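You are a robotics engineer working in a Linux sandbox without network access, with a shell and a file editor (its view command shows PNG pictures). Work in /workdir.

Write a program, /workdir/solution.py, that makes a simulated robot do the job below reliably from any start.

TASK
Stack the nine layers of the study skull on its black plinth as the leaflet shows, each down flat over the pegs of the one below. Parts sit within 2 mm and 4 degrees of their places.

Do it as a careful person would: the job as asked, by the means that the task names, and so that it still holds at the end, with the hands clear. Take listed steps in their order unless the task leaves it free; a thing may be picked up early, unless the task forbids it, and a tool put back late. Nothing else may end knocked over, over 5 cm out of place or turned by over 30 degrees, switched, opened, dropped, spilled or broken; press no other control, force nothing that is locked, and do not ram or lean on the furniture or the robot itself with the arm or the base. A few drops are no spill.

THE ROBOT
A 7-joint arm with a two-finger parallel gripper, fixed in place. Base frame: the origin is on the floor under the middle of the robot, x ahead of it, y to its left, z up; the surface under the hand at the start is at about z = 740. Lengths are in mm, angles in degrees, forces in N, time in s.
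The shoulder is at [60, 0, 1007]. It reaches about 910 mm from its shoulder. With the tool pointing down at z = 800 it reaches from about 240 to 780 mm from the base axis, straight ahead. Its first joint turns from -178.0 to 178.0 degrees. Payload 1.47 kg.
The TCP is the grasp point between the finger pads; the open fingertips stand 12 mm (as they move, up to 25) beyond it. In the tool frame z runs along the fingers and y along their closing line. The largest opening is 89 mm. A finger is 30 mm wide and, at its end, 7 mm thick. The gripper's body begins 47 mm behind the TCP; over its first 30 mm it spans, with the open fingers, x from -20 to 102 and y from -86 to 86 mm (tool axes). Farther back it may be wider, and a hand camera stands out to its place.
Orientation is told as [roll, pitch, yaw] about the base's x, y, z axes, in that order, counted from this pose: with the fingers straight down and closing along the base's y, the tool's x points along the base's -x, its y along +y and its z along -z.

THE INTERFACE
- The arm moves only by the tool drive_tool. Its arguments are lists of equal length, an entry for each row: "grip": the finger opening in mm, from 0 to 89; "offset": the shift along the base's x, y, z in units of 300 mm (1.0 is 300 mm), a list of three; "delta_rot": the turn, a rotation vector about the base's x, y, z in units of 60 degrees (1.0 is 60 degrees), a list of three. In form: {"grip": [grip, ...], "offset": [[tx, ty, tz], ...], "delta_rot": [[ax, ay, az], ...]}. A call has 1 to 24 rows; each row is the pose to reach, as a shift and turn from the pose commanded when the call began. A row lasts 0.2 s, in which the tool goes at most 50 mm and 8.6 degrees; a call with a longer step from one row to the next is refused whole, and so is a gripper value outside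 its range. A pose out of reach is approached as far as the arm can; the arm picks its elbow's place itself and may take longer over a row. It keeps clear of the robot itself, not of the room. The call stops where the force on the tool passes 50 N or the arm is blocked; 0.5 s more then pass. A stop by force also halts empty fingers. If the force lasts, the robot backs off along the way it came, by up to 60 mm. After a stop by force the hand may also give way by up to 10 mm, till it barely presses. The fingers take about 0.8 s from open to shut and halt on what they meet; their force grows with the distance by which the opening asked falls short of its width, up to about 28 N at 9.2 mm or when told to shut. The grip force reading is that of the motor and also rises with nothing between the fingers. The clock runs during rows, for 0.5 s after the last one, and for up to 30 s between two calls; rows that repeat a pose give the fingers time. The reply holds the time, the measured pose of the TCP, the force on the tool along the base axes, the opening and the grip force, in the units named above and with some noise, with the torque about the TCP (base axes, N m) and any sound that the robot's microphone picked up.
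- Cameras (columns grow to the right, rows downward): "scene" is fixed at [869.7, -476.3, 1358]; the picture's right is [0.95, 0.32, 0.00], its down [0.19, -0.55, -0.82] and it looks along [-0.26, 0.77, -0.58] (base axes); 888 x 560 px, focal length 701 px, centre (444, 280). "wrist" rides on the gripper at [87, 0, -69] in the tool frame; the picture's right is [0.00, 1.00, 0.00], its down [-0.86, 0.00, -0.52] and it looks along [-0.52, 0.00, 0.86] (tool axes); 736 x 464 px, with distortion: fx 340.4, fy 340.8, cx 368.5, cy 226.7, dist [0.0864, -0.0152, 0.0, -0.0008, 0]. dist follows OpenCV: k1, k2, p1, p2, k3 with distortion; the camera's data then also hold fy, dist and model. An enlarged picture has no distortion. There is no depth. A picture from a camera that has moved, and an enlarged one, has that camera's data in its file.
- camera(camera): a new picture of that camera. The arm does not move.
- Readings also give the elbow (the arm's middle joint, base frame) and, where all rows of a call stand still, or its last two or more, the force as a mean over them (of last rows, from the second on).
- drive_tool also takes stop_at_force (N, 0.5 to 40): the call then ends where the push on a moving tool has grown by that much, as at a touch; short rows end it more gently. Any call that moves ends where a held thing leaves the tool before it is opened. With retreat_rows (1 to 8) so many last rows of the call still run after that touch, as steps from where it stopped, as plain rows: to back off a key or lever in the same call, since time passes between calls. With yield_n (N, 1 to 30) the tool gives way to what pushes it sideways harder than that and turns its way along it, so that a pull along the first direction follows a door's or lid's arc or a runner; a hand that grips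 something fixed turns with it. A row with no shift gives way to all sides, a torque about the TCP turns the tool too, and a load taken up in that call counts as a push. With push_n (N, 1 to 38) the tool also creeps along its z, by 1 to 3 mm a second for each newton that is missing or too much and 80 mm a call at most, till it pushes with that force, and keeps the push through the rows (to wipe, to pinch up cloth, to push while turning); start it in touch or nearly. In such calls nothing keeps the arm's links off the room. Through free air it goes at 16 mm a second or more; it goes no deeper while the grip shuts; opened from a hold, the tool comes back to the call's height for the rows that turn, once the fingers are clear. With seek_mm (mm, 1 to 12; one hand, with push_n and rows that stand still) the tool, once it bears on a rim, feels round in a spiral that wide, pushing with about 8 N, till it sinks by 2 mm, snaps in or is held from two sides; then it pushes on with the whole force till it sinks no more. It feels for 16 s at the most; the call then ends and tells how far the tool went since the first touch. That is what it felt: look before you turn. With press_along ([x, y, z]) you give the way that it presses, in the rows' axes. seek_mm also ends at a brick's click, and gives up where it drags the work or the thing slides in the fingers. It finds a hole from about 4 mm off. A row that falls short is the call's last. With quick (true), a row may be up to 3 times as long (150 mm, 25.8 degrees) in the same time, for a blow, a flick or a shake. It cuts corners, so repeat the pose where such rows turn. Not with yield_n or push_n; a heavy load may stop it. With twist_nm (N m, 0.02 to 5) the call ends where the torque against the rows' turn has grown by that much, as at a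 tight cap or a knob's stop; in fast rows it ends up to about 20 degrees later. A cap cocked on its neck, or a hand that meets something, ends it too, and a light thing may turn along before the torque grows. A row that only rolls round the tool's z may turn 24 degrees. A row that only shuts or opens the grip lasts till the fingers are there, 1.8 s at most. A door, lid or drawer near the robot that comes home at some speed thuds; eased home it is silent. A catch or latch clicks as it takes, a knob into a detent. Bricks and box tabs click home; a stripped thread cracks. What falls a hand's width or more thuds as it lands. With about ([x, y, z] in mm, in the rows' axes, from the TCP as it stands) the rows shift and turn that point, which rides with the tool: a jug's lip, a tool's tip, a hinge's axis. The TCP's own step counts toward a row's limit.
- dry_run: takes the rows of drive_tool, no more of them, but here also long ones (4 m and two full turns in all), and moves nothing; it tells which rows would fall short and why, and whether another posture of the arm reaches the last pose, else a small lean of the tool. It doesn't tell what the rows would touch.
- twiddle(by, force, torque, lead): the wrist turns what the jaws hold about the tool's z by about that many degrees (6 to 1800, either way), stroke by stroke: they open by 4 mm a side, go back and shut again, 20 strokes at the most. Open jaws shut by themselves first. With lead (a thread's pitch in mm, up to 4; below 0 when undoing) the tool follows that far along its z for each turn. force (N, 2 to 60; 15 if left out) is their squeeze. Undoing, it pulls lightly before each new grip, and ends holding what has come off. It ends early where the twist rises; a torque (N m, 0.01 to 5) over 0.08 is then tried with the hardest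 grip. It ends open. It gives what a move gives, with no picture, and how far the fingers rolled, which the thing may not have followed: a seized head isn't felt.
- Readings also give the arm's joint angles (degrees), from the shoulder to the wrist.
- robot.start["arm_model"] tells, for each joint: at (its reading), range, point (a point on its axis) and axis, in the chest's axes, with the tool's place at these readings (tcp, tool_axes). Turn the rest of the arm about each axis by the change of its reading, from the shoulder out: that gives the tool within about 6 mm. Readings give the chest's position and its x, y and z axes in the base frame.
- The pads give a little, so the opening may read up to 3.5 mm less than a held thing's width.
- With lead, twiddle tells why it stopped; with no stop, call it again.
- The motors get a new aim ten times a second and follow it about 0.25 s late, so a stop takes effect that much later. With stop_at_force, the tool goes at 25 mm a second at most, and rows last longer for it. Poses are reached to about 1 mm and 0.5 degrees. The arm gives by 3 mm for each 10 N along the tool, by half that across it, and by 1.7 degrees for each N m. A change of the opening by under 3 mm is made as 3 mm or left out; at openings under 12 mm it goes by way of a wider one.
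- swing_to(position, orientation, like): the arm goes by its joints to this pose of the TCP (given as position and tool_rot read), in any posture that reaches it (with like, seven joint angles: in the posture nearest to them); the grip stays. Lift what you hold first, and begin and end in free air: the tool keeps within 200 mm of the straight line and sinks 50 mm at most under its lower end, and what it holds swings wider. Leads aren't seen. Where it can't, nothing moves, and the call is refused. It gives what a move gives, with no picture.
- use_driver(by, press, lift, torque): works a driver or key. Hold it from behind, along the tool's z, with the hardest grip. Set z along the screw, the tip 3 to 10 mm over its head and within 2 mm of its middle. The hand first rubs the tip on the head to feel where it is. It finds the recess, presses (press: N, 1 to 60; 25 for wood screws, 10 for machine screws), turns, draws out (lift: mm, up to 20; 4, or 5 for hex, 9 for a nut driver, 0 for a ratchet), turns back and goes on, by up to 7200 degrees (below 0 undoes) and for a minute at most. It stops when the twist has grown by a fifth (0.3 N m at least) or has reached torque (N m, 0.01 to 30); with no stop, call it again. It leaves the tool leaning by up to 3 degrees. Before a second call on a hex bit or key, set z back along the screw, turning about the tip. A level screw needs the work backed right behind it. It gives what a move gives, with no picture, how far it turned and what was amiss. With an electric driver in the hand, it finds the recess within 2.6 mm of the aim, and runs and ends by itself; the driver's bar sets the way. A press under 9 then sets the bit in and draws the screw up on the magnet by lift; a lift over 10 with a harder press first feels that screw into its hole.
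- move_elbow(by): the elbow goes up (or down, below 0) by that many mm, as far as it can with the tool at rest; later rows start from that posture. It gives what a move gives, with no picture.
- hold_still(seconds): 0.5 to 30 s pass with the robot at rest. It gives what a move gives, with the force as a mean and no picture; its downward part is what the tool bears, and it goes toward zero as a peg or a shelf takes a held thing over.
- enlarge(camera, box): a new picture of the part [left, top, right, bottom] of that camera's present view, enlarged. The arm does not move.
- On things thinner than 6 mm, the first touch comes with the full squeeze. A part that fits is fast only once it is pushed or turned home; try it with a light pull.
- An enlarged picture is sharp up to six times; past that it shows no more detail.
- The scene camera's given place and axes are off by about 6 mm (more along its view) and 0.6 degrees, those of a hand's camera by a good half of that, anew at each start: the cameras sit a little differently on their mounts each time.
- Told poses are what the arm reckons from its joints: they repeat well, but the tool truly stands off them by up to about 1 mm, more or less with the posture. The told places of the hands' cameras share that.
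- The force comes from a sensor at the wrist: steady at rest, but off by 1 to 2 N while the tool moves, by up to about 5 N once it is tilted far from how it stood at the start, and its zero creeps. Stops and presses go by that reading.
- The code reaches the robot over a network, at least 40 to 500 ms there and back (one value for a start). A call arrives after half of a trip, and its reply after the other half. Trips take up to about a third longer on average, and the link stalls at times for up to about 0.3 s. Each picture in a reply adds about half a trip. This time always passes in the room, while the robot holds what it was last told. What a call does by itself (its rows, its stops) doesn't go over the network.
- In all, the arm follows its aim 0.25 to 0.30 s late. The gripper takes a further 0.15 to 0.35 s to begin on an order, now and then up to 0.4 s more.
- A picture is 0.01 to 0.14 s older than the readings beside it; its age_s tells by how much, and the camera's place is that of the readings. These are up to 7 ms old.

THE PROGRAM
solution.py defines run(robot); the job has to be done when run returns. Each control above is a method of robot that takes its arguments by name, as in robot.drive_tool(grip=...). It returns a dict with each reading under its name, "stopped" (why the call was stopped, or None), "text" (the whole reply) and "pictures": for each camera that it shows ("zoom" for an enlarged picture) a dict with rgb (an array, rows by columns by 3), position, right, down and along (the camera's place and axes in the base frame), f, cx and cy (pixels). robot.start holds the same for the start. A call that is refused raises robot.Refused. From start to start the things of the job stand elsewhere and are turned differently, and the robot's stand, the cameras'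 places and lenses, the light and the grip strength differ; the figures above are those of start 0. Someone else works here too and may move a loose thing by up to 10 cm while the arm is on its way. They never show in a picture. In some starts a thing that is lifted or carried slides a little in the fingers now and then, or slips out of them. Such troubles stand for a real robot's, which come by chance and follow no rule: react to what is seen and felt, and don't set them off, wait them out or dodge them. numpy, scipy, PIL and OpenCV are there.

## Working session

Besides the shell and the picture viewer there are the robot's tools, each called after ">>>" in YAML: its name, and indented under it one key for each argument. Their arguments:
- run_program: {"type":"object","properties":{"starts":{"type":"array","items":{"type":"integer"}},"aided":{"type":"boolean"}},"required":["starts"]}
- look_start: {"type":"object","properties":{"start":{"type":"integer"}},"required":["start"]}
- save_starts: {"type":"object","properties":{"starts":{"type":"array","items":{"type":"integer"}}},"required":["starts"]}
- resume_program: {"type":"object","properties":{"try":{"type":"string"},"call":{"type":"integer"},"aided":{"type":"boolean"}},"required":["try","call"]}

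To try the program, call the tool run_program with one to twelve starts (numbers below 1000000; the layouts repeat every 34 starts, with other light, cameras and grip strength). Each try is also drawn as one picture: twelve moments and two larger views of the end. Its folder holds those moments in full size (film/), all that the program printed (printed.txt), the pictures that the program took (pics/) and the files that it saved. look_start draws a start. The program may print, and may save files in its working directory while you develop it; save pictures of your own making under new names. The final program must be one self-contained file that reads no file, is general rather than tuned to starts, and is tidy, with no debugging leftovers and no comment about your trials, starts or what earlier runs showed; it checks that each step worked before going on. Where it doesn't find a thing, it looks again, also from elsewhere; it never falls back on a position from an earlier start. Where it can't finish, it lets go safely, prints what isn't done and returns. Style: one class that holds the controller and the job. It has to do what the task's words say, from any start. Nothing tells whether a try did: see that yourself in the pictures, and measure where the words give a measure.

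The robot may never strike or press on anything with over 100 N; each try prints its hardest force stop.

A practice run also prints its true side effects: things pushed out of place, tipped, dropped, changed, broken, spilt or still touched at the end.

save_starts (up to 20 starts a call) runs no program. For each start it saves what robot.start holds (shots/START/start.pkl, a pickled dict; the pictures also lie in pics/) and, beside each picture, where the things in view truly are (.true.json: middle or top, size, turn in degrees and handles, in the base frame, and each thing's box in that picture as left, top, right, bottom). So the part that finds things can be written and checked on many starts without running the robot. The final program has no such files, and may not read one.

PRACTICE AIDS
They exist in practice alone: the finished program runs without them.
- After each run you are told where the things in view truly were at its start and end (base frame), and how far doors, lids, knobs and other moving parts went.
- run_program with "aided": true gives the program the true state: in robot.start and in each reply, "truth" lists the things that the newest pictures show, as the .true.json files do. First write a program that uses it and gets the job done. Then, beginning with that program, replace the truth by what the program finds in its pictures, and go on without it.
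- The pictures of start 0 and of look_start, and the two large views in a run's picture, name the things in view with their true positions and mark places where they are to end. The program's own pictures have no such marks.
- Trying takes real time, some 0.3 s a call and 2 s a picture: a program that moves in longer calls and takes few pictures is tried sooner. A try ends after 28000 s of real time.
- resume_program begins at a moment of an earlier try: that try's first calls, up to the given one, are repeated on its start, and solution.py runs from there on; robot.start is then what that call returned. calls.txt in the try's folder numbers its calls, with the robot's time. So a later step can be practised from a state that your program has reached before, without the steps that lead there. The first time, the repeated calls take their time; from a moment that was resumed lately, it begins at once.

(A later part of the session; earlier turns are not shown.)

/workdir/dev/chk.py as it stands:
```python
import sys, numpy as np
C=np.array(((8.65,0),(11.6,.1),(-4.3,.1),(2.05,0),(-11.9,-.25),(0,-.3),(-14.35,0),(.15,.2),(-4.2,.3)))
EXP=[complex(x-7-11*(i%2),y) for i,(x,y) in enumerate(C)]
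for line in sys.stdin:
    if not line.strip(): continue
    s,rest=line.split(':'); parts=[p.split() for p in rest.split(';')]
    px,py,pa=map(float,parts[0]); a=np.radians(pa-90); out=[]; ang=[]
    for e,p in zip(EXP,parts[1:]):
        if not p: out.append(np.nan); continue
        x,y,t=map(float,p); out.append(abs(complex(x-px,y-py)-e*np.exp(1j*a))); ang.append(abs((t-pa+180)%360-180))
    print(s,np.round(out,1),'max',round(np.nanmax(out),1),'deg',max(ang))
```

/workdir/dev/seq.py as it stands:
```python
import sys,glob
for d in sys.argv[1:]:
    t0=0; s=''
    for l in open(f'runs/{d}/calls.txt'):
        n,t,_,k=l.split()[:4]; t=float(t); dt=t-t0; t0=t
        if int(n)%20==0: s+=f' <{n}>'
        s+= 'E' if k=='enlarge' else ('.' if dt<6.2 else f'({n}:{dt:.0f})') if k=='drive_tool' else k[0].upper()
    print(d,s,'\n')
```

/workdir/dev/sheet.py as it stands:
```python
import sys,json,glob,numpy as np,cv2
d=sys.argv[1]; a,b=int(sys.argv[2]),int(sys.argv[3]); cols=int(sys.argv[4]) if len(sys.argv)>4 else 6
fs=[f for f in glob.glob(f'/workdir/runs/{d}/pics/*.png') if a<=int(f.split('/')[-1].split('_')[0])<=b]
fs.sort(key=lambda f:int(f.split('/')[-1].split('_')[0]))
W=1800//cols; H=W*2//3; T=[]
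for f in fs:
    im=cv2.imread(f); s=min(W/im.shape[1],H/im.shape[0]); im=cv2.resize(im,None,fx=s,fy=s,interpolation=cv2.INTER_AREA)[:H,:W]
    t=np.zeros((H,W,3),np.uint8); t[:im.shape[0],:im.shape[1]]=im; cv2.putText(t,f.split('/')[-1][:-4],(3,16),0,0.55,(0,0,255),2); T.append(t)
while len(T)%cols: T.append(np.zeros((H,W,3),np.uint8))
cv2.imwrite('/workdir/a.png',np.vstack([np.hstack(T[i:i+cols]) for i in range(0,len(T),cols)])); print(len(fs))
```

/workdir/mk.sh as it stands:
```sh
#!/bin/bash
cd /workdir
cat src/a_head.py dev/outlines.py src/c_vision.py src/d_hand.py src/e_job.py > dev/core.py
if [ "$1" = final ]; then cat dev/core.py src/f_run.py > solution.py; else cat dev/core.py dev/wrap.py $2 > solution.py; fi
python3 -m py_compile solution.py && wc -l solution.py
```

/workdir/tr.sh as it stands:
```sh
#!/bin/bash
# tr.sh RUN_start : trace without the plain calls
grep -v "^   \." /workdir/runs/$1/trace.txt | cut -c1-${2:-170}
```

>>> run_program:
  starts: [283,271,259,226,276,280]
  aided: true

```text
start 283: the program ran to its end; ended at 590 s after 282 calls; force stops 0; side effects: none; picture: runs/065_start283/film.png
truly, at the start (base frame, mm): skull plinth middle [446.0, -168.0, 751.0], turned -89.0 degrees; chin layer middle [365.0, -377.0, 757.0], turned -88.0 degrees; lower teeth layer middle [581.0, 5.0, 757.0], turned 89.0 degrees; upper teeth layer middle [542.0, -511.0, 757.0], turned -49.0 degrees; cheek layer middle [541.0, -373.0, 757.0], turned -88.0 degrees; eye layer middle [369.0, -19.0, 757.0], turned 43.0 degrees; brow layer middle [334.0, -492.0, 757.0], turned 85.0 degrees; forehead layer middle [550.0, 193.0, 754.0], turned -115.0 degrees; dome layer middle [308.0, 109.0, 756.0], turned -90.0 degrees; crown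 layer middle [359.0, 210.0, 754.0], turned -135.0 degrees; skull board middle [430.0, 50.0, 744.0], turned -90.0 degrees; skull leaflet middle [794.0, -199.0, 873.0], turned -93.0 degrees
truly, at the end (base frame, mm): skull plinth middle [446.0, -169.0, 751.0], turned -89.0 degrees; chin layer middle [444.0, -169.0, 765.0], turned -89.0 degrees; lower teeth layer middle [452.0, -169.0, 776.0], turned -89.0 degrees; upper teeth layer middle [456.0, -169.0, 787.0], turned -89.0 degrees; cheek layer middle [461.0, -169.0, 799.0], turned -89.0 degrees; eye layer middle [464.0, -169.0, 810.0], turned -89.0 degrees; brow layer middle [463.0, -169.0, 821.0], turned -89.0 degrees; forehead layer middle [466.0, -169.0, 832.0], turned -89.0 degrees; dome layer middle [463.0, -169.0, 842.0], turned -89.0 degrees; crown layer middle [456.0, -169.0, 860.0], turned -89.0 degrees; skull board middle [430.0, 50.0, 744.0], turned -90.0 degrees; layer board middle [454.0, -434.0, 744.0], turned -88.0 degrees; skull leaflet middle [794.0, -199.0, 873.0], turned -93.0 degrees
Trouble: the lower teeth layer has slipped out of the fingers.
Trouble: the brow layer has slipped out of the fingers.
All nine layers are stacked.
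END err [(0.4,0,0),(0.4,0,0),(1.3,0,0),(1.0,0,0),(1.1,0,0),(1.2,0,0),(1.4,0,0),(0.9,0,0),(1.2,0,0)]
real 811 calls 282 clock 589.4 offsets [[-0.3,0.3],[0.0,0.2],[0.2,0.7],[0.4,0.2],[-0.5,0.3],[0.1,0.5],[0.1,0.3],[-0.2,0.2],(0.1,-0.0),(0.7,0.2),[0.4,0.1]]

start 271: the program ran to its end; ended at 580 s after 287 calls; force stops 0; side effects: none; picture: runs/065_start271/film.png
truly, at the start (base frame, mm): skull plinth middle [574.0, 352.0, 751.0], turned 152.0 degrees; chin layer middle [532.0, 93.0, 757.0], turned -45.0 degrees; lower teeth layer middle [434.0, 498.0, 757.0], turned 5.0 degrees; upper teeth layer middle [794.0, 155.0, 757.0], turned 66.0 degrees; cheek layer middle [657.0, 217.0, 757.0], turned -45.0 degrees; eye layer middle [291.0, 283.0, 757.0], turned 151.0 degrees; brow layer middle [665.0, 16.0, 757.0], turned 155.0 degrees; forehead layer middle [338.0, 665.0, 754.0], turned 65.0 degrees; dome layer middle [133.0, 452.0, 755.0], turned 54.0 degrees; crown layer middle [244.0, 493.0, 762.0], turned -176.0 degrees; skull board middle [304.0, 445.0, 744.0], turned -45.0 degrees
truly, at the end (base frame, mm): skull plinth middle [574.0, 353.0, 751.0], turned 152.0 degrees; chin layer middle [575.0, 354.0, 765.0], turned 152.0 degrees; lower teeth layer middle [571.0, 347.0, 776.0], turned 152.0 degrees; upper teeth layer middle [568.0, 343.0, 787.0], turned 152.0 degrees; cheek layer middle [566.0, 339.0, 799.0], turned 152.0 degrees; eye layer middle [565.0, 336.0, 810.0], turned 152.0 degrees; brow layer middle [566.0, 337.0, 821.0], turned 152.0 degrees; forehead layer middle [563.0, 334.0, 832.0], turned 152.0 degrees; dome layer middle [565.0, 337.0, 842.0], turned 152.0 degrees; crown layer middle [568.0, 343.0,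 860.0], turned 152.0 degrees; skull leaflet middle [721.0, 537.0, 873.0], turned -46.0 degrees; layer board middle [636.0, 113.0, 744.0], turned -45.0 degrees; skull board middle [304.0, 445.0, 744.0], turned -45.0 degrees
All nine layers are stacked.
END err [(0.5,0,0),(0.4,0,0),(0.6,0,0),(0.5,0,0),(0.4,0,0),(0.2,0,0),(1.0,0,0),(0.6,0,0),(0.5,0,0)]
real 901 calls 287 clock 580.3 offsets [[0.3,-0.3],[0.3,-0.1],[0.4,0.9],'N',[0.4,0.1],[1.0,0.0],'N',[-0.5,-0.1],[-0.1,-0.0],[-0.2,-0.8],'N',[0.4,-0.4],[-0.1,0.3],[0.1,0.1],(-0.5,-0.0),(-0.5,0.2),[-0.5,0.1]]

start 259: the program ran to its end; ended at 750 s after 346 calls; force stops 0; side effects: none; picture: runs/065_start259/film.png
truly, at the start (base frame, mm): skull plinth middle [593.0, 344.0, 751.0], turned 134.0 degrees; chin layer middle [611.0, 91.0, 757.0], turned -42.0 degrees; lower teeth layer middle [494.0, 485.0, 757.0], turned -64.0 degrees; upper teeth layer middle [867.0, 163.0, 757.0], turned 176.0 degrees; cheek layer middle [729.0, 221.0, 757.0], turned -42.0 degrees; eye layer middle [365.0, 338.0, 757.0], turned -49.0 degrees; brow layer middle [743.0, 47.0, 757.0], turned 48.0 degrees; forehead layer middle [424.0, 610.0, 757.0], turned 76.0 degrees; dome layer middle [262.0, 404.0, 756.0], turned -49.0 degrees; crown layer middle [238.0, 532.0, 754.0], turned -133.0 degrees
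truly, at the end (base frame, mm): skull plinth middle [593.0, 344.0, 751.0], turned 134.0 degrees; chin layer middle [594.0, 345.0, 765.0], turned 134.0 degrees; lower teeth layer middle [588.0, 340.0, 776.0], turned 134.0 degrees; upper teeth layer middle [585.0, 336.0, 787.0], turned 134.0 degrees; cheek layer middle [582.0, 333.0, 799.0], turned 134.0 degrees; eye layer middle [581.0, 330.0, 810.0], turned 134.0 degrees; brow layer middle [581.0, 331.0, 821.0], turned 134.0 degrees; forehead layer middle [579.0, 329.0, 832.0], turned 134.0 degrees; dome layer middle [581.0, 332.0, 842.0], turned 134.0 degrees; crown layer middle [586.0, 337.0, 860.0], turned 134.0 degrees; skull board middle [392.0, 440.0, 744.0], turned -49.0 degrees; skull leaflet middle [817.0, 511.0, 873.0], turned -49.0 degrees; layer board middle [714.0, 116.0, 744.0], turned -42.0 degrees
All nine layers are stacked.
END err [(0.2,0,0),(0.5,0,0),(0.3,0,0),(0.5,0,0),(1.6,0,0),(0.8,0,0),(1.4,0,0),(1.0,0,0),(1.4,0,0)]
real 1285 calls 346 clock 749.3 offsets [[-0.2,0.2],[0.1,0.4],[0.1,0.6],[0.0,0.3],[-0.1,-0.2],[0.6,-0.2],[-0.8,0.5],'N',[0.4,0.3],[0.0,-0.6],(-0.6,-0.1),(-0.6,1.2),[-0.6,0.5],'N',(-0.2,-2.3),(-0.1,-1.0),[-0.1,-1.6],'N',(0.4,-1.9),(0.5,-0.5),[0.4,-1.2],'N',(0.2,-1.3),(0.1,-0.0),[0.2,-0.7]]

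start 226: the program ran to its end; ended at 719 s after 304 calls; force stops 0; side effects: none; picture: runs/065_start226/film.png
truly, at the start (base frame, mm): skull plinth middle [533.0, -241.0, 751.0], turned 69.0 degrees; chin layer middle [416.0, -431.0, 757.0], turned -86.0 degrees; lower teeth layer middle [571.0, -42.0, 757.0], turned -89.0 degrees; upper teeth layer middle [595.0, -537.0, 757.0], turned -86.0 degrees; cheek layer middle [591.0, -419.0, 757.0], turned -86.0 degrees; eye layer middle [397.0, -46.0, 757.0], turned -89.0 degrees; brow layer middle [420.0, -549.0, 757.0], turned -86.0 degrees; forehead layer middle [672.0, 89.0, 755.0], turned 102.0 degrees; dome layer middle [350.0, 86.0, 756.0], turned 83.0 degrees; crown layer middle [489.0, 164.0, 754.0], turned 54.0 degrees; skull board middle [484.0, 15.0, 744.0], turned -89.0 degrees; skull leaflet middle [826.0, -253.0, 873.0], turned -86.0 degrees
truly, at the end (base frame, mm): skull plinth middle [533.0, -241.0, 751.0], turned 69.0 degrees; chin layer middle [534.0, -242.0, 765.0], turned 70.0 degrees; lower teeth layer middle [527.0, -239.0, 776.0], turned 70.0 degrees; upper teeth layer middle [522.0, -237.0, 787.0], turned 70.0 degrees; cheek layer middle [518.0, -235.0, 799.0], turned 69.0 degrees; eye layer middle [515.0, -234.0, 810.0], turned 69.0 degrees; brow layer middle [516.0, -235.0, 821.0], turned 69.0 degrees; forehead layer middle [513.0, -233.0, 832.0], turned 69.0 degrees; dome layer middle [516.0, -235.0, 842.0], turned 69.0 degrees; crown layer middle [523.0, -237.0, 860.0], turned 69.0 degrees; skull leaflet middle [826.0, -253.0, 873.0], turned -86.0 degrees; layer board middle [508.0, -484.0, 744.0], turned -86.0 degrees; skull board middle [484.0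, 15.0, 744.0], turned -89.0 degrees
Trouble: the dome layer has slipped out of the fingers.
All nine layers are stacked.
END err [(0.7,0,1),(0.4,0,1),(0.5,0,1),(0.3,0,0),(0.5,0,0),(0.2,0,0),(0.4,0,0),(0.7,0,0),(0.5,0,0)]
real 1018 calls 304 clock 718.1 offsets [[-0.1,0.0],[0.3,-0.1],[-0.4,0.1],[-0.1,0.5],[0.6,0.1],[-0.6,0.5],[0.6,0.1],[-0.8,-0.9],'N',[-0.3,-0.1],(0.1,-0.2),(-1.0,0.2),[-0.5,-0.0]]

start 276: the program ran to its end; ended at 563 s after 281 calls; force stops 0; side effects: none; picture: runs/065_start276/film.png
truly, at the start (base frame, mm): skull plinth middle [519.0, 188.0, 751.0], turned -86.0 degrees; chin layer middle [603.0, 22.0, 757.0], turned -45.0 degrees; lower teeth layer middle [468.0, 398.0, 757.0], turned -45.0 degrees; upper teeth layer middle [808.0, 60.0, 757.0], turned -45.0 degrees; cheek layer middle [728.0, 146.0, 757.0], turned -45.0 degrees; eye layer middle [322.0, 312.0, 757.0], turned 72.0 degrees; brow layer middle [701.0, -55.0, 757.0], turned 119.0 degrees; forehead layer middle [413.0, 532.0, 757.0], turned -105.0 degrees; dome layer middle [193.0, 399.0, 754.0], turned 64.0 degrees; crown layer middle [262.0, 474.0, 759.0], turned -49.0 degrees; layer board middle [707.0, 42.0, 744.0], turned -45.0 degrees
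truly, at the end (base frame, mm): skull plinth middle [519.0, 188.0, 751.0], turned -86.0 degrees; chin layer middle [517.0, 188.0, 765.0], turned -85.0 degrees; lower teeth layer middle [525.0, 188.0, 776.0], turned -85.0 degrees; upper teeth layer middle [531.0, 189.0, 787.0], turned -86.0 degrees; cheek layer middle [535.0, 189.0, 799.0], turned -85.0 degrees; eye layer middle [538.0, 189.0, 810.0], turned -85.0 degrees; brow layer middle [537.0, 189.0, 821.0], turned -86.0 degrees; forehead layer middle [540.0, 189.0, 832.0], turned -86.0 degrees; dome layer middle [537.0, 189.0, 842.0], turned -86.0 degrees; crown layer middle [531.0, 188.0, 860.0], turned -86.0 degrees; layer board middle [707.0, 42.0, 744.0], turned -45.0 degrees; skull board middle [365.0, 380.0, 744.0], turned -45.0 degrees
All nine layers are stacked.
END err [(0.4,0,1),(0.5,0,1),(0.8,0,0),(0.1,0,1),(0.6,0,1),(0.6,0,0),(0.6,0,0),(0.2,0,0),(0.9,0,0)]
real 965 calls 281 clock 563.3 offsets [[-0.8,-0.1],[0.2,-0.2],[0.1,-0.1],[-0.5,-0.3],[-0.1,-0.1],[-0.8,-0.1],'N',[0.2,-0.3],[0.8,0.6],'N',[0.3,0.5],[0.3,0.1],(1.1,0.5),(1.6,-0.3),[1.3,0.1],'N',(-0.8,0.5),(-0.3,-0.3),[-0.6,0.1]]

start 280: the program ran to its end; ended at 565 s after 248 calls; force stops 0; side effects: none; picture: runs/065_start280/film.png
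truly, at the start (base frame, mm): skull plinth middle [512.0, -102.0, 751.0], turned -74.0 degrees; chin layer middle [365.0, -265.0, 757.0], turned -91.0 degrees; lower teeth layer middle [513.0, 81.0, 757.0], turned 100.0 degrees; upper teeth layer middle [535.0, -387.0, 757.0], turned -91.0 degrees; cheek layer middle [541.0, -269.0, 757.0], turned -91.0 degrees; eye layer middle [311.0, 88.0, 757.0], turned 24.0 degrees; brow layer middle [339.0, -380.0, 757.0], turned 77.0 degrees; forehead layer middle [629.0, 230.0, 754.0], turned -20.0 degrees; dome layer middle [303.0, 236.0, 756.0], turned -93.0 degrees; crown layer middle [400.0, 266.0, 762.0], turned 74.0 degrees; layer board middle [452.0, -326.0, 744.0], turned -91.0 degrees; skull leaflet middle [786.0, -84.0, 873.0], turned -88.0 degrees
truly, at the end (base frame, mm): skull plinth middle [512.0, -102.0, 751.0], turned -74.0 degrees; chin layer middle [511.0, -102.0, 765.0], turned -74.0 degrees; lower teeth layer middle [519.0, -100.0, 776.0], turned -74.0 degrees; upper teeth layer middle [524.0, -98.0, 787.0], turned -74.0 degrees; cheek layer middle [528.0, -97.0, 799.0], turned -73.0 degrees; eye layer middle [531.0, -96.0, 810.0], turned -73.0 degrees; brow layer middle [530.0, -96.0, 821.0], turned -73.0 degrees; forehead layer middle [533.0, -95.0, 832.0], turned -73.0 degrees; dome layer middle [530.0, -96.0, 842.0], turned -73.0 degrees; crown layer middle [523.0, -98.0, 860.0], turned -74.0 degrees; skull leaflet middle [786.0, -84.0, 873.0], turned -88.0 degrees; layer board middle [452.0, -326.0, 744.0], turned -91.0 degrees; skull board middle [421.0, 170.0, 744.0], turned -93.0 degrees
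All nine layers are stacked.
END err [(0.7,0,0),(0.9,0,0),(1.5,0,0),(0.9,0,1),(1.1,0,1),(1.1,0,1),(1.2,0,1),(1.5,0,1),(1.2,0,0)]
real 807 calls 248 clock 564.6 offsets [[-0.5,0.2],[0.2,-0.1],[-0.6,-0.1],[0.0,0.0],[0.3,0.4],[-0.3,0.4],[0.3,0.2],[0.1,-0.2],(0.1,-0.1),(0.5,-0.7),[0.3,-0.4]]
```

```bash
cd /workdir && ./mk.sh final; ./tr.sh 065_start259 130 | grep -v "^   e" | sed -n '/PICK crown/,$p' | tail -52 | cut -c1-128
```

```text
1287 solution.py
 M 79 measure_held crown sup 0.96 sc 0.81 vs guess [-0.21, 0.51, 0.82][0.33, -0.19, 0.04] z 906.71 tilt 0.67
 M 80 sight_top dome sup 1.00 sc 1.00 vs guess [1.1, -0.86, 0.74][0.05, -0.04, -0.07] z 835.14 tilt 0.06
 feel_down left 7.79 xy [0.39 0.13]
   T moved brow [580.0, 331.0, 821.0] 134.0 -> [579.0, 333.0, 821.0] 134.0 0
   T moved dome [580.0, 332.0, 842.0] 134.0 -> [578.0, 333.0, 842.0] 134.0 0
CIRCLE from [ 0.79 -0.28] ends [ 0.39 -0.18] F [-0.1, 0.4, 0.5]
 M 81 match_on_pegs crown sup 1.00 sc 1.00 vs guess [-0.39, 0.27, -0.0][0.0, -0.0, -0.0] z 845.60 tilt 0.00
 M 82 seen_offset plinth sup 0.98 sc 0.63 vs guess [0.61, 0.07, 0.0][0.0, -0.0, -0.05] z 756.00 tilt 0.00
 ENDVIEW [-0.6, -0.07, -0.0][-0.0, 0.0, 0.05] [ 33. 633. 976.   2. -10.  11.]
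 M 83 match_on_pegs crown sup 1.00 sc 1.00 vs guess [1.2, -0.6, -0.0][0.0, -0.0, 0.01] z 845.60 tilt 0.00
 M 84 seen_offset plinth sup 0.69 sc 0.50 vs guess [0.56, -1.16, 0.0][0.0, -0.0, -0.6] z 756.00 tilt 0.00
 ENDVIEW [-0.57, 1.16, -0.0][-0.0, 0.0, 0.6] [  33.  623.  976.   -2.   10. -155.]
 SEATED crown True [-0.59, 0.54, -0.0][-0.0, 0.0, 0.32]
NUDGE crown
 M 86 match_on_pegs crown sup 0.95 sc 0.95 vs guess [0.96, -0.0, -0.0][0.0, 0.0, 0.0] z 845.60 tilt 0.00
 feel_down left 0.14 xy [-0.14 -0.08]
   T moved cheek [580.0, 334.0, 799.0] 134.0 -> [582.0, 333.0, 799.0] 134.0 0
   T moved eye [578.0, 332.0, 810.0] 134.0 -> [580.0, 330.0, 810.0] 134.0 0
   T moved brow [579.0, 332.0, 821.0] 134.0 -> [581.0, 331.0, 821.0] 134.0 0
CIRCLE from [-2.16  1.4 ] ends [ 0.04 -0.3 ] F [-0.3, 0.7, 1.0]
 nudged by [1.36, -0.8, 0.01][0.0, 0.0, -0.5]
 M 87 match_on_pegs crown sup 1.00 sc 1.00 vs guess [-1.19, -0.99, -0.0][0.0, -0.0, 0.01] z 845.60 tilt 0.00
 M 88 seen_offset plinth sup 0.98 sc 0.61 vs guess [0.12, 2.33, 0.0][0.0, -0.0, 0.84] z 756.00 tilt 0.00
 ENDVIEW [-0.16, -2.33, -0.0][-0.0, 0.0, -0.84] [ 33. 631. 976.   2. -10.  11.]
 M 89 match_on_pegs crown sup 1.00 sc 1.00 vs guess [0.14, -2.01, -0.0][0.0, -0.0, 0.03] z 845.60 tilt 0.00
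 M 90 seen_offset plinth sup 0.67 sc 0.47 vs guess [0.06, 0.96, 0.0][0.0, -0.0, -0.12] z 756.00 tilt 0.00
 ENDVIEW [-0.06, -0.96, -0.0][-0.0, 0.0, 0.12] [  33.  622.  976.   -2.   10. -155.]
 SEATED crown True [-0.11, -1.65, -0.0][-0.0, 0.0, -0.36]
NUDGE crown
 M 92 match_on_pegs crown sup 0.98 sc 0.98 vs guess [0.08, -1.13, -0.0][0.0, 0.0, 0.01] z 845.60 tilt 0.00
 feel_down left 0.04 xy [-0.11  0.15]
CIRCLE from [-0.36  0.22] ends [0.44 0.22] F [-0.3, 1.0, 1.5]
 nudged by [0.64, 0.38, -0.1][0.0, 0.0, 0.51]
 M 93 match_on_pegs crown sup 1.00 sc 1.00 vs guess [-1.4, -0.77, -0.0][0.0, -0.0, 0.01] z 845.60 tilt 0.00
 M 94 seen_offset plinth sup 0.94 sc 0.59 vs guess [-0.36, 1.89, 0.0][0.0, -0.0, 0.31] z 756.00 tilt 0.00
 ENDVIEW [0.35, -1.89, -0.0][-0.0, 0.0, -0.31] [ 33. 633. 976.   2. -10.  11.]
 M 95 match_on_pegs crown sup 1.00 sc 1.00 vs guess [0.26, -1.66, -0.0][0.0, -0.0, 0.02] z 845.60 tilt 0.00
 M 96 seen_offset plinth sup 0.70 sc 0.50 vs guess [-0.47, 0.52, 0.0][0.0, -0.0, -0.15] z 756.00 tilt 0.00
 ENDVIEW [0.47, -0.51, -0.0][-0.0, 0.0, 0.15] [  33.  624.  975.   -2.   10. -155.]
 SEATED crown True [0.41, -1.2, -0.0][-0.0, 0.0, -0.08]
NUDGE crown
 M 98 match_on_pegs crown sup 0.95 sc 0.95 vs guess [-0.12, -1.23, -0.0][0.0, 0.0, 0.02] z 845.60 tilt 0.00
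 feel_down left 0.24 xy [0.25 0.25]
CIRCLE from [-0.06  0.66] ends [-0.16  0.36] F [-0.1, 1.0, 1.2]
 nudged by [-0.4, 0.34, 0.2][0.0, 0.0, 0.02]
 M 99 match_on_pegs crown sup 1.00 sc 1.00 vs guess [-0.85, -0.84, -0.0][0.0, 0.0, 0.01] z 845.60 tilt 0.00
 M 100 seen_offset plinth sup 0.95 sc 0.61 vs guess [-0.18, 1.31, 0.0][0.0, -0.0, -0.16] z 756.00 tilt 0.00
 ENDVIEW [0.19, -1.31, -0.0][-0.0, 0.0, 0.16] [ 33. 634. 976.   2. -10.  12.]
 M 101 match_on_pegs crown sup 1.00 sc 1.00 vs guess [0.27, -1.74, -0.0][0.0, -0.0, 0.02] z 845.60 tilt 0.00
 M 102 seen_offset plinth sup 0.70 sc 0.51 vs guess [-0.11, 0.01, 0.0][0.0, -0.0, -0.64] z 756.00 tilt 0.00
 ENDVIEW [0.11, -0.01, -0.0][-0.0, 0.0, 0.64] [  33.  624.  976.   -2.   10. -155.]
 SEATED crown True [0.15, -0.66, -0.0][-0.0, 0.0, 0.4]
```

```bash
cd /workdir && cp -r src src_v11 && ./mk.sh final && cp solution.py final_v5.py && awk 'length>120' solution.py | wc -l; python3 -m pyflakes solution.py 2>&1 | head; grep -n "truth\|pickle\|open(" solution.py; for n in $(grep -o "def [a-z_]*" solution.py | cut -c5- | sort -u); do c=$(grep -cw $n solution.py); [ $c -lt 2 ] && echo unused $n; done; true
```

```text
1287 solution.py
0
python3.13: No module named pyflakes
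unused __init__
```

>>> run_program:
  starts: [285,286,287,289,290,291,292,293,294,295,296,297]

```text
start 285: the program ran to its end; ended at 536 s after 250 calls; force stops 0; side effects: none; picture: runs/066_start285/film.png
truly, at the start (base frame, mm): skull plinth middle [511.0, 245.0, 751.0], turned 155.0 degrees; chin layer middle [619.0, 109.0, 757.0], turned -50.0 degrees; lower teeth layer middle [466.0, 474.0, 757.0], turned -45.0 degrees; upper teeth layer middle [826.0, 130.0, 757.0], turned -50.0 degrees; cheek layer middle [753.0, 223.0, 757.0], turned -50.0 degrees; eye layer middle [331.0, 329.0, 757.0], turned -10.0 degrees; brow layer middle [697.0, -3.0, 757.0], turned 8.0 degrees; forehead layer middle [415.0, 628.0, 757.0], turned -82.0 degrees; dome layer middle [191.0, 442.0, 756.0], turned -86.0 degrees; crown layer middle [254.0, 541.0, 759.0], turned -18.0 degrees; skull board middle [364.0, 454.0, 744.0], turned -45.0 degrees; skull leaflet middle [783.0, 518.0, 873.0], turned -48.0 degrees
truly, at the end (base frame, mm): skull plinth middle [511.0, 245.0, 751.0], turned 155.0 degrees; chin layer middle [512.0, 246.0, 765.0], turned 155.0 degrees; lower teeth layer middle [509.0, 239.0, 776.0], turned 155.0 degrees; upper teeth layer middle [507.0, 235.0, 787.0], turned 155.0 degrees; cheek layer middle [505.0, 230.0, 799.0], turned 155.0 degrees; eye layer middle [504.0, 227.0, 810.0], turned 155.0 degrees; brow layer middle [504.0, 228.0, 821.0], turned 155.0 degrees; forehead layer middle [502.0, 226.0, 832.0], turned 155.0 degrees; dome layer middle [504.0, 229.0, 842.0], turned 155.0 degrees; crown layer middle [507.0, 235.0, 860.0], turned 155.0 degrees; layer board middle [724.0, 121.0, 744.0], turned -50.0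 degrees; skull board middle [364.0, 454.0, 744.0], turned -45.0 degrees
All nine layers are stacked.

start 286: the program ran to its end; ended at 526 s after 227 calls; force stops 0; side effects: none; picture: runs/066_start286/film.png
truly, at the start (base frame, mm): skull plinth middle [505.0, -185.0, 751.0], turned -90.0 degrees; chin layer middle [392.0, -361.0, 757.0], turned -90.0 degrees; lower teeth layer middle [627.0, -26.0, 757.0], turned -145.0 degrees; upper teeth layer middle [564.0, -479.0, 757.0], turned -90.0 degrees; cheek layer middle [604.0, -346.0, 757.0], turned 8.0 degrees; eye layer middle [428.0, -31.0, 757.0], turned -89.0 degrees; brow layer middle [383.0, -484.0, 757.0], turned 17.0 degrees; forehead layer middle [714.0, 217.0, 749.0], turned 179.0 degrees; dome layer middle [432.0, 186.0, 753.0], turned -74.0 degrees; crown layer middle [379.0, 80.0, 762.0], turned 31.0 degrees; skull board middle [489.0, 43.0, 744.0], turned -86.0 degrees
truly, at the end (base frame, mm): skull plinth middle [505.0, -185.0, 751.0], turned -90.0 degrees; chin layer middle [504.0, -185.0, 765.0], turned -90.0 degrees; lower teeth layer middle [511.0, -185.0, 776.0], turned -90.0 degrees; upper teeth layer middle [517.0, -185.0, 787.0], turned -90.0 degrees; cheek layer middle [521.0, -185.0, 799.0], turned -90.0 degrees; eye layer middle [524.0, -184.0, 810.0], turned -90.0 degrees; brow layer middle [523.0, -185.0, 821.0], turned -90.0 degrees; forehead layer middle [527.0, -185.0, 832.0], turned -90.0 degrees; dome layer middle [524.0, -185.0, 842.0], turned -90.0 degrees; crown layer middle [517.0, -185.0, 860.0], turned -90.0 degrees; skull board middle [489.0, 43.0, 744.0], turned -86.0 degrees; skull leaflet middle [822.0, -138.0, 873.0],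 turned -91.0 degrees; layer board middle [480.0, -420.0, 744.0], turned -90.0 degrees
All nine layers are stacked.

start 287: the program ran to its end; ended at 812 s after 336 calls; force stops 0; side effects: none; picture: runs/066_start287/film.png
truly, at the start (base frame, mm): skull plinth middle [483.0, 351.0, 751.0], turned 133.0 degrees; chin layer middle [590.0, 139.0, 757.0], turned -43.0 degrees; lower teeth layer middle [437.0, 516.0, 757.0], turned -42.0 degrees; upper teeth layer middle [837.0, 178.0, 757.0], turned 155.0 degrees; cheek layer middle [710.0, 268.0, 757.0], turned -43.0 degrees; eye layer middle [156.0, 522.0, 753.0], turned -40.0 degrees; brow layer middle [673.0, 56.0, 757.0], turned -43.0 degrees; forehead layer middle [383.0, 628.0, 757.0], turned 142.0 degrees; dome layer middle [342.0, 409.0, 756.0], turned -131.0 degrees; crown layer middle [258.0, 481.0, 762.0], turned 143.0 degrees; skull board middle [336.0, 491.0, 744.0], turned -42.0 degrees
truly, at the end (base frame, mm): skull plinth middle [483.0, 351.0, 751.0], turned 133.0 degrees; chin layer middle [484.0, 352.0, 765.0], turned 133.0 degrees; lower teeth layer middle [478.0, 347.0, 776.0], turned 134.0 degrees; upper teeth layer middle [475.0, 344.0, 787.0], turned 134.0 degrees; cheek layer middle [471.0, 341.0, 799.0], turned 134.0 degrees; eye layer middle [469.0, 338.0, 810.0], turned 134.0 degrees; brow layer middle [470.0, 339.0, 821.0], turned 134.0 degrees; forehead layer middle [467.0, 337.0, 832.0], turned 134.0 degrees; dome layer middle [470.0, 339.0, 842.0], turned 134.0 degrees; crown layer middle [475.0, 344.0, 860.0], turned 134.0 degrees; skull board middle [336.0, 491.0, 744.0], turned -42.0 degrees; skull leaflet middle [727.0, 593.0, 873.0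], turned -36.0 degrees; layer board middle [693.0, 163.0, 744.0], turned -43.0 degrees
Trouble: the brow layer has slipped out of the fingers.
All nine layers are stacked.

start 289: the program ran to its end; ended at 653 s after 289 calls; force stops 0; side effects: none; picture: runs/066_start289/film.png
truly, at the start (base frame, mm): skull plinth middle [436.0, 242.0, 751.0], turned 56.0 degrees; chin layer middle [541.0, 94.0, 757.0], turned -44.0 degrees; lower teeth layer middle [389.0, 497.0, 757.0], turned -39.0 degrees; upper teeth layer middle [771.0, 152.0, 757.0], turned -55.0 degrees; cheek layer middle [663.0, 221.0, 757.0], turned -44.0 degrees; eye layer middle [279.0, 362.0, 757.0], turned -39.0 degrees; brow layer middle [627.0, -31.0, 757.0], turned 126.0 degrees; forehead layer middle [340.0, 643.0, 757.0], turned -32.0 degrees; dome layer middle [166.0, 409.0, 756.0], turned -39.0 degrees; crown layer middle [181.0, 551.0, 759.0], turned 119.0 degrees; layer board middle [644.0, 116.0, 744.0], turned -44.0 degrees
truly, at the end (base frame, mm): skull plinth middle [436.0, 242.0, 751.0], turned 56.0 degrees; upper teeth layer middle [427.0, 249.0, 787.0], turned 56.0 degrees; cheek layer middle [423.0, 251.0, 799.0], turned 56.0 degrees; eye layer middle [421.0, 253.0, 810.0], turned 56.0 degrees; brow layer middle [421.0, 252.0, 821.0], turned 56.0 degrees; forehead layer middle [419.0, 254.0, 832.0], turned 56.0 degrees; dome layer middle [421.0, 252.0, 842.0], turned 55.0 degrees; crown layer middle [427.0, 248.0, 860.0], turned 55.0 degrees; layer board middle [644.0, 116.0, 744.0], turned -44.0 degrees; skull board middle [289.0, 467.0, 744.0], turned -39.0 degrees
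Trouble: the brow layer has slipped out of the fingers.
Trouble: the dome layer has slipped out of the fingers.
Trouble: the dome layer has slipped out of the fingers.
All nine layers are stacked.

start 290: the program ran to its end; ended at 724 s after 316 calls; force stops 0; side effects: none; picture: runs/066_start290/film.png
truly, at the start (base frame, mm): skull plinth middle [401.0, 495.0, 751.0], turned -47.0 degrees; chin layer middle [471.0, 298.0, 757.0], turned -47.0 degrees; lower teeth layer middle [301.0, 641.0, 757.0], turned -45.0 degrees; upper teeth layer middle [710.0, 334.0, 757.0], turned -131.0 degrees; cheek layer middle [600.0, 419.0, 757.0], turned -47.0 degrees; eye layer middle [199.0, 521.0, 757.0], turned 81.0 degrees; brow layer middle [583.0, 229.0, 757.0], turned 41.0 degrees; forehead layer middle [237.0, 744.0, 757.0], turned -45.0 degrees; dome layer middle [8.0, 647.0, 752.0], turned -25.0 degrees; crown layer middle [88.0, 743.0, 754.0], turned -142.0 degrees; layer board middle [576.0, 315.0, 744.0], turned -47.0 degrees
truly, at the end (base frame, mm): skull plinth middle [401.0, 495.0, 751.0], turned -47.0 degrees; chin layer middle [400.0, 494.0, 765.0], turned -47.0 degrees; lower teeth layer middle [406.0, 499.0, 776.0], turned -47.0 degrees; upper teeth layer middle [410.0, 502.0, 787.0], turned -47.0 degrees; cheek layer middle [414.0, 505.0, 799.0], turned -47.0 degrees; eye layer middle [416.0, 507.0, 810.0], turned -47.0 degrees; brow layer middle [416.0, 506.0, 821.0], turned -47.0 degrees; forehead layer middle [418.0, 508.0, 832.0], turned -47.0 degrees; dome layer middle [415.0, 506.0, 842.0], turned -47.0 degrees; crown layer middle [411.0, 501.0, 860.0], turned -47.0 degrees; skull leaflet middle [582.0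, 740.0, 873.0], turned -45.0 degrees; skull board middle [198.0, 622.0, 744.0], turned -45.0 degrees; layer board middle [576.0, 315.0, 744.0], turned -47.0 degrees
Trouble: the brow layer has slipped out of the fingers.
Trouble: the brow layer has slipped out of the fingers.
The crown layer lies on its pegs, but could not be brought close enough to its place.
All nine layers are stacked.

start 291: the program ran to its end; ended at 667 s after 310 calls; force stops 0; side effects: none; picture: runs/066_start291/film.png
truly, at the start (base frame, mm): skull plinth middle [626.0, 287.0, 751.0], turned -65.0 degrees; chin layer middle [638.0, 57.0, 757.0], turned -45.0 degrees; lower teeth layer middle [524.0, 448.0, 757.0], turned -30.0 degrees; upper teeth layer middle [877.0, 82.0, 757.0], turned 163.0 degrees; cheek layer middle [763.0, 182.0, 757.0], turned -45.0 degrees; eye layer middle [393.0, 276.0, 757.0], turned 131.0 degrees; brow layer middle [744.0, -33.0, 757.0], turned -150.0 degrees; forehead layer middle [505.0, 592.0, 754.0], turned -46.0 degrees; dome layer middle [268.0, 377.0, 756.0], turned 98.0 degrees; crown layer middle [329.0, 499.0, 762.0], turned -69.0 degrees; skull board middle [397.0, 410.0, 744.0], turned -47.0 degrees
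truly, at the end (base frame, mm): skull plinth middle [626.0, 287.0, 751.0], turned -65.0 degrees; chin layer middle [625.0, 287.0, 765.0], turned -65.0 degrees; lower teeth layer middle [632.0, 290.0, 776.0], turned -65.0 degrees; upper teeth layer middle [636.0, 291.0, 787.0], turned -65.0 degrees; cheek layer middle [641.0, 293.0, 799.0], turned -65.0 degrees; eye layer middle [643.0, 294.0, 810.0], turned -65.0 degrees; brow layer middle [642.0, 294.0, 821.0], turned -65.0 degrees; forehead layer middle [646.0, 295.0, 832.0], turned -65.0 degrees; dome layer middle [643.0, 294.0, 842.0], turned -65.0 degrees; crown layer middle [636.0, 290.0, 860.0], turned -65.0 degrees; skull leaflet middle [842.0, 413.0, 873.0], turned -43.0 degrees; skull board middle [397.0, 410.0, 744.0], turned -47.0 degrees; layer board middle [742.0, 78.0, 744.0], turned -45.0 degrees
All nine layers are stacked.

start 292: the program ran to its end; ended at 631 s after 279 calls; force stops 0; side effects: none; picture: runs/066_start292/film.png
truly, at the start (base frame, mm): skull plinth middle [538.0, 255.0, 751.0], turned -40.0 degrees; chin layer middle [580.0, 50.0, 757.0], turned -46.0 degrees; lower teeth layer middle [442.0, 429.0, 757.0], turned -45.0 degrees; upper teeth layer middle [849.0, 124.0, 757.0], turned 149.0 degrees; cheek layer middle [707.0, 172.0, 757.0], turned -46.0 degrees; eye layer middle [333.0, 315.0, 757.0], turned 20.0 degrees; brow layer middle [659.0, -38.0, 757.0], turned -46.0 degrees; forehead layer middle [339.0, 585.0, 756.0], turned -126.0 degrees; dome layer middle [201.0, 396.0, 756.0], turned -140.0 degrees; crown layer middle [243.0, 507.0, 759.0], turned 87.0 degrees; layer board middle [685.0, 68.0, 744.0], turned -46.0 degrees
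truly, at the end (base frame, mm): skull plinth middle [539.0, 255.0, 751.0], turned -40.0 degrees; chin layer middle [537.0, 254.0, 765.0], turned -40.0 degrees; lower teeth layer middle [542.0, 260.0, 776.0], turned -40.0 degrees; upper teeth layer middle [545.0, 264.0, 787.0], turned -40.0 degrees; cheek layer middle [548.0, 267.0, 799.0], turned -40.0 degrees; eye layer middle [550.0, 270.0, 810.0], turned -40.0 degrees; brow layer middle [549.0, 269.0, 821.0], turned -40.0 degrees; forehead layer middle [552.0, 271.0, 832.0], turned -40.0 degrees; dome layer middle [550.0, 269.0, 842.0], turned -40.0 degrees; crown layer middle [545.0, 264.0, 860.0], turned -41.0 degrees; skull leaflet middle [697.0, 505.0, 873.0], turned -49.0 degrees; layer board middle [685.0, 68.0, 744.0], turned -46.0 degrees; skull board middle [339.0, 410.0, 744.0], turned -45.0 degrees
Trouble: the eye layer has slipped out of the fingers.
All nine layers are stacked.

start 293: the program ran to its end; ended at 737 s after 320 calls; force stops 0; side effects: none; picture: runs/066_start293/film.png
truly, at the start (base frame, mm): skull plinth middle [593.0, 344.0, 751.0], turned 134.0 degrees; chin layer middle [611.0, 91.0, 757.0], turned -42.0 degrees; lower teeth layer middle [494.0, 485.0, 757.0], turned -64.0 degrees; upper teeth layer middle [867.0, 163.0, 757.0], turned 176.0 degrees; cheek layer middle [729.0, 221.0, 757.0], turned -42.0 degrees; eye layer middle [365.0, 338.0, 757.0], turned -49.0 degrees; brow layer middle [743.0, 47.0, 757.0], turned 48.0 degrees; forehead layer middle [424.0, 610.0, 757.0], turned 76.0 degrees; dome layer middle [262.0, 404.0, 756.0], turned -49.0 degrees; crown layer middle [238.0, 532.0, 754.0], turned -133.0 degrees; skull board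 middle [392.0, 440.0, 744.0], turned -49.0 degrees; yellow t-shirt middle [211.0, 754.0, 775.0], its own corners (two of the hem, then the upper outer ends) [[151.0, 778.0, 741.0], [220.0, 776.0, 741.0], [275.0, 672.0, 742.0], [200.0, 708.0, 741.0]], the middle of its top edge [207.0, 728.0, 817.0], 17% lying open
truly, at the end (base frame, mm): skull plinth middle [593.0, 344.0, 751.0], turned 134.0 degrees; chin layer middle [594.0, 345.0, 765.0], turned 134.0 degrees; lower teeth layer middle [588.0, 340.0, 776.0], turned 135.0 degrees; upper teeth layer middle [585.0, 336.0, 787.0], turned 134.0 degrees; cheek layer middle [582.0, 333.0, 799.0], turned 134.0 degrees; eye layer middle [580.0, 330.0, 810.0], turned 134.0 degrees; brow layer middle [580.0, 331.0, 821.0], turned 134.0 degrees; forehead layer middle [578.0, 329.0, 832.0], turned 134.0 degrees; dome layer middle [580.0, 331.0, 842.0], turned 134.0 degrees; crown layer middle [585.0, 336.0, 860.0], turned 134.0 degrees; skull board middle [392.0, 440.0, 744.0], turned -49.0 degrees; skull leaflet middle [817.0, 511.0, 873.0], turned -49.0 degrees; layer board middle [714.0, 116.0, 744.0], turned -42.0 degrees
Trouble: the brow layer has slipped out of the fingers.
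Trouble: the brow layer has slipped out of the fingers.
Trouble: the dome layer has slipped out of the fingers.
All nine layers are stacked.

start 294: the program ran to its end; ended at 719 s after 324 calls; force stops 0; side effects: none; picture: runs/066_start294/film.png
truly, at the start (base frame, mm): skull plinth middle [533.0, -241.0, 751.0], turned 69.0 degrees; chin layer middle [416.0, -431.0, 757.0], turned -86.0 degrees; lower teeth layer middle [571.0, -42.0, 757.0], turned -89.0 degrees; upper teeth layer middle [595.0, -537.0, 757.0], turned -86.0 degrees; cheek layer middle [591.0, -419.0, 757.0], turned -86.0 degrees; eye layer middle [397.0, -46.0, 757.0], turned -89.0 degrees; brow layer middle [420.0, -549.0, 757.0], turned -86.0 degrees; forehead layer middle [672.0, 89.0, 755.0], turned 102.0 degrees; dome layer middle [350.0, 86.0, 756.0], turned 83.0 degrees; crown layer middle [489.0, 164.0, 754.0], turned 54.0 degrees; skull board middle [484.0, 15.0, 744.0], turned -89.0 degrees
truly, at the end (base frame, mm): skull plinth middle [533.0, -241.0, 751.0], turned 69.0 degrees; chin layer middle [534.0, -242.0, 765.0], turned 70.0 degrees; lower teeth layer middle [527.0, -238.0, 776.0], turned 70.0 degrees; upper teeth layer middle [523.0, -237.0, 787.0], turned 70.0 degrees; cheek layer middle [518.0, -235.0, 799.0], turned 69.0 degrees; eye layer middle [515.0, -234.0, 810.0], turned 69.0 degrees; brow layer middle [516.0, -235.0, 821.0], turned 69.0 degrees; forehead layer middle [513.0, -233.0, 832.0], turned 69.0 degrees; dome layer middle [517.0, -235.0, 842.0], turned 69.0 degrees; crown layer middle [523.0, -237.0, 860.0], turned 69.0 degrees; skull leaflet middle [826.0, -253.0, 873.0], turned -86.0 degrees; layer board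 middle [508.0, -484.0, 744.0], turned -86.0 degrees; skull board middle [484.0, 15.0, 744.0], turned -89.0 degrees
Trouble: the cheek layer has slipped out of the fingers.
Trouble: the forehead layer has slipped out of the fingers.
Trouble: the crown layer has slipped out of the fingers.
All nine layers are stacked.

start 295: the program ran to its end; ended at 783 s after 321 calls; force stops 0; side effects: none; picture: runs/066_start295/film.png
truly, at the start (base frame, mm): skull plinth middle [491.0, -131.0, 751.0], turned -96.0 degrees; chin layer middle [392.0, -306.0, 757.0], turned -93.0 degrees; lower teeth layer middle [590.0, 20.0, 757.0], turned -122.0 degrees; upper teeth layer middle [590.0, -467.0, 757.0], turned 129.0 degrees; cheek layer middle [640.0, -315.0, 757.0], turned -82.0 degrees; eye layer middle [374.0, 37.0, 757.0], turned 121.0 degrees; brow layer middle [400.0, -454.0, 757.0], turned 78.0 degrees; forehead layer middle [633.0, 171.0, 757.0], turned 112.0 degrees; dome layer middle [358.0, 159.0, 756.0], turned -90.0 degrees; crown layer middle [402.0, 255.0, 754.0], turned -82.0 degrees; skull board middle [480.0, 100.0, 744.0], turned -90.0 degrees; layer board middle [478.0, -369.0, 744.0], turned -93.0 degrees; skull leaflet middle [844.0, -137.0, 873.0], turned -85.0 degrees
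truly, at the end (base frame, mm): skull plinth middle [491.0, -131.0, 751.0], turned -96.0 degrees; chin layer middle [489.0, -131.0, 765.0], turned -95.0 degrees; lower teeth layer middle [497.0, -132.0, 776.0], turned -95.0 degrees; upper teeth layer middle [502.0, -132.0, 787.0], turned -95.0 degrees; cheek layer middle [507.0, -133.0, 799.0], turned -95.0 degrees; eye layer middle [510.0, -133.0, 810.0], turned -95.0 degrees; brow layer middle [509.0, -133.0, 821.0], turned -95.0 degrees; forehead layer middle [512.0, -133.0, 832.0], turned -95.0 degrees; dome layer middle [509.0, -133.0, 842.0], turned -95.0 degrees; crown layer middle [502.0, -132.0, 860.0], turned -95.0 degrees; skull board middle [480.0, 100.0, 744.0], turned -90.0 degrees; layer board middle [478.0, -369.0, 744.0], turned -93.0 degrees; skull leaflet middle [844.0, -137.0, 873.0], turned -85.0 degrees
All nine layers are stacked.

start 296: the program ran to its end; ended at 566 s after 271 calls; force stops 0; side effects: none; picture: runs/066_start296/film.png
truly, at the start (base frame, mm): skull plinth middle [618.0, 262.0, 751.0], turned -52.0 degrees; chin layer middle [629.0, 48.0, 757.0], turned 46.0 degrees; lower teeth layer middle [565.0, 474.0, 757.0], turned -62.0 degrees; upper teeth layer middle [865.0, 85.0, 757.0], turned 119.0 degrees; cheek layer middle [766.0, 181.0, 757.0], turned -44.0 degrees; eye layer middle [438.0, 301.0, 757.0], turned -52.0 degrees; brow layer middle [727.0, -31.0, 757.0], turned -44.0 degrees; forehead layer middle [439.0, 606.0, 757.0], turned -105.0 degrees; dome layer middle [230.0, 442.0, 754.0], turned -87.0 degrees; crown layer middle [376.0, 467.0, 762.0], turned -49.0 degrees
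truly, at the end (base frame, mm): skull plinth middle [618.0, 262.0, 751.0], turned -52.0 degrees; chin layer middle [617.0, 261.0, 765.0], turned -52.0 degrees; lower teeth layer middle [623.0, 266.0, 776.0], turned -52.0 degrees; upper teeth layer middle [627.0, 269.0, 787.0], turned -52.0 degrees; cheek layer middle [631.0, 272.0, 799.0], turned -52.0 degrees; eye layer middle [633.0, 274.0, 810.0], turned -52.0 degrees; brow layer middle [633.0, 274.0, 821.0], turned -52.0 degrees; forehead layer middle [635.0, 275.0, 832.0], turned -52.0 degrees; dome layer middle [633.0, 273.0, 842.0], turned -52.0 degrees; crown layer middle [628.0, 269.0, 860.0], turned -52.0 degrees; layer board middle [748.0, 76.0, 744.0], turned -44.0 degrees; skull leaflet middle [818.0, 499.0, 873.0], turned -44.0 degrees; skull board middle [420.0, 427.0, 744.0], turned -49.0 degrees
All nine layers are stacked.

start 297: the program ran to its end; ended at 567 s after 248 calls; force stops 0; side effects: none; picture: runs/066_start297/film.png
truly, at the start (base frame, mm): skull plinth middle [547.0, 351.0, 751.0], turned -39.0 degrees; chin layer middle [547.0, 101.0, 757.0], turned -42.0 degrees; lower teeth layer middle [420.0, 485.0, 757.0], turned -46.0 degrees; upper teeth layer middle [750.0, 150.0, 757.0], turned -42.0 degrees; cheek layer middle [694.0, 251.0, 757.0], turned -46.0 degrees; eye layer middle [305.0, 349.0, 757.0], turned -179.0 degrees; brow layer middle [653.0, 23.0, 757.0], turned -105.0 degrees; forehead layer middle [404.0, 660.0, 755.0], turned -5.0 degrees; dome layer middle [143.0, 464.0, 756.0], turned 157.0 degrees; crown layer middle [276.0, 549.0, 762.0], turned -63.0 degrees; layer board middle [650.0, 127.0, 744.0], turned -42.0 degrees
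truly, at the end (base frame, mm): skull plinth middle [547.0, 351.0, 751.0], turned -39.0 degrees; chin layer middle [545.0, 350.0, 765.0], turned -39.0 degrees; lower teeth layer middle [550.0, 356.0, 776.0], turned -39.0 degrees; upper teeth layer middle [553.0, 360.0, 787.0], turned -39.0 degrees; cheek layer middle [557.0, 364.0, 799.0], turned -39.0 degrees; eye layer middle [558.0, 366.0, 810.0], turned -39.0 degrees; brow layer middle [558.0, 366.0, 821.0], turned -39.0 degrees; forehead layer middle [560.0, 368.0, 832.0], turned -39.0 degrees; dome layer middle [558.0, 365.0, 842.0], turned -39.0 degrees; crown layer middle [553.0, 359.0, 860.0], turned -39.0 degrees; skull leaflet middle [723.0, 531.0, 873.0], turned -54.0 degrees; layer board middle [650.0, 127.0, 744.0], turned -42.0 degrees; skull board middle [317.0, 468.0, 744.0], turned -46.0 degrees
All nine layers are stacked.
```

```bash
cd /workdir && python3 dev/chk.py <<'E'
285: 511 245 155;512 246 155;509 239 155;507 235 155;505 230 155;504 227 155;504 228 155;502 226 155;504 229 155;507 235 155
286: 505 -185 -90;504 -185 -90;511 -185 -90;517 -185 -90;521 -185 -90;524 -184 -90;523 -185 -90;527 -185 -90;524 -185 -90;517 -185 -90
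287: 483 351 133;484 352 133;478 347 134;475 344 134;471 341 134;469 338 134;470 339 134;467 337 134;470 339 134;475 344 134
289: 436 242 56;;;427 249 56;423 251 56;421 253 56;421 252 56;419 254 56;421 252 55;427 248 55
290: 401 495 -47;400 494 -47;406 499 -47;410 502 -47;414 505 -47;416 507 -47;416 506 -47;418 508 -47;415 506 -47;411 501 -47
291: 626 287 -65;625 287 -65;632 290 -65;636 291 -65;641 293 -65;643 294 -65;642 294 -65;646 295 -65;643 294 -65;636 290 -65
292: 539 255 -40;537 254 -40;542 260 -40;545 264 -40;548 267 -40;550 270 -40;549 269 -40;552 271 -40;550 269 -40;545 264 -41
293: 593 344 134;594 345 134;588 340 135;585 336 134;582 333 134;580 330 134;580 331 134;578 329 134;580 331 134;585 336 134
294: 533 -241 69;534 -242 70;527 -238 70;523 -237 70;518 -235 69;515 -234 69;516 -235 69;513 -233 69;517 -235 69;523 -237 69
295: 491 -131 -96;489 -131 -95;497 -132 -95;502 -132 -95;507 -133 -95;510 -133 -95;509 -133 -95;512 -133 -95;509 -133 -95;502 -132 -95
296: 618 262 -52;617 261 -52;623 266 -52;627 269 -52;631 272 -52;633 274 -52;633 274 -52;635 275 -52;633 273 -52;628 269 -52
297: 547 351 -39;545 350 -39;550 356 -39;553 360 -39;557 364 -39;558 366 -39;558 366 -39;560 368 -39;558 365 -39;553 359 -39
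E
ls runs/066_start290/pics/*.png | tail -16 | xargs -n1 basename | tr '\n' ' '; python3 dev/seq.py 066_start290
```

```text
285 [0.6 0.8 0.9 0.9 1.1 0.7 0.4 0.7 1. ] max 1.1 deg 0.0
286 [0.7 0.4 0.7 0.1 0.8 0.3 0.6 1.2 0.9] max 1.2 deg 0.0
287 [0.2 0.4 0.7 0.9 0.4 0.5 0.7 0.2 0.6] max 0.9 deg 1.0
289 [nan nan 0.7 0.2 1.  0.2 0.7 0.3 0.5] max 1.0 deg 1.0
290 [0.2 0.4 0.9 1.6 1.7 2.5 2.1 1.3 2.1] max 2.5 deg 0.0
291 [0.9 0.4 0.7 0.9 1.2 0.9 1.2 0.8 1.5] max 1.5 deg 0.0
292 [1.  1.2 1.4 1.3 1.  1.3 0.8 0.8 1.6] max 1.6 deg 1.0
293 [0.2 0.5 0.3 0.5 0.8 0.4 0.4 0.7 0.5] max 0.8 deg 1.0
294 [0.7 0.6 0.5 0.3 0.5 0.2 0.4 0.8 0.5] max 0.8 deg 1.0
295 [0.4 0.4 0.4 0.4 0.3 0.4 0.3 0.3 0.5] max 0.5 deg 1.0
296 [0.3 0.2 0.1 0.5 0.3 1.2 0.2 0.8 1. ] max 1.2 deg 0.0
297 [1.  1.1 1.2 0.6 0.7 0.8 0.6 0.5 1.4] max 1.4 deg 0.0
272_zoom.png 283_zoom.png 285_zoom.png 293_zoom.png 294_zoom.png 306_zoom.png 309_zoom.png 312_zoom.png 324_zoom.png 327_zoom.png 330_zoom.png 342_zoom.png 345_zoom.png 349_zoom.png 360_zoom.png 364_zoom.png 066_start290 ...E.E(7:8)E.E.E..E.E.. <20>E.S.E.....EE.E...... <40>..E.E.....EE.E...... <60>..E.E.E.....EE.E.... <80>.....E.E.....EE.E... <100>......E.E..........E <120>..E......EE.E....... <140>..E.E..........E..E. <160>.......E(168:9)E.......E(178:10)E <180>.....EE.E.........E. <200>E.....EE.E.........E <220>.E.....EE.E......... <240>E.E......EE......... <260>.E..E..E..........E. <280>.E..E..........E..E. <300>.E..........E..E. 
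```

```bash
cd /workdir && ./mk.sh && python3 dev/sheet.py 066_start290 293 364 5
```

```text
1371 solution.py
13
```

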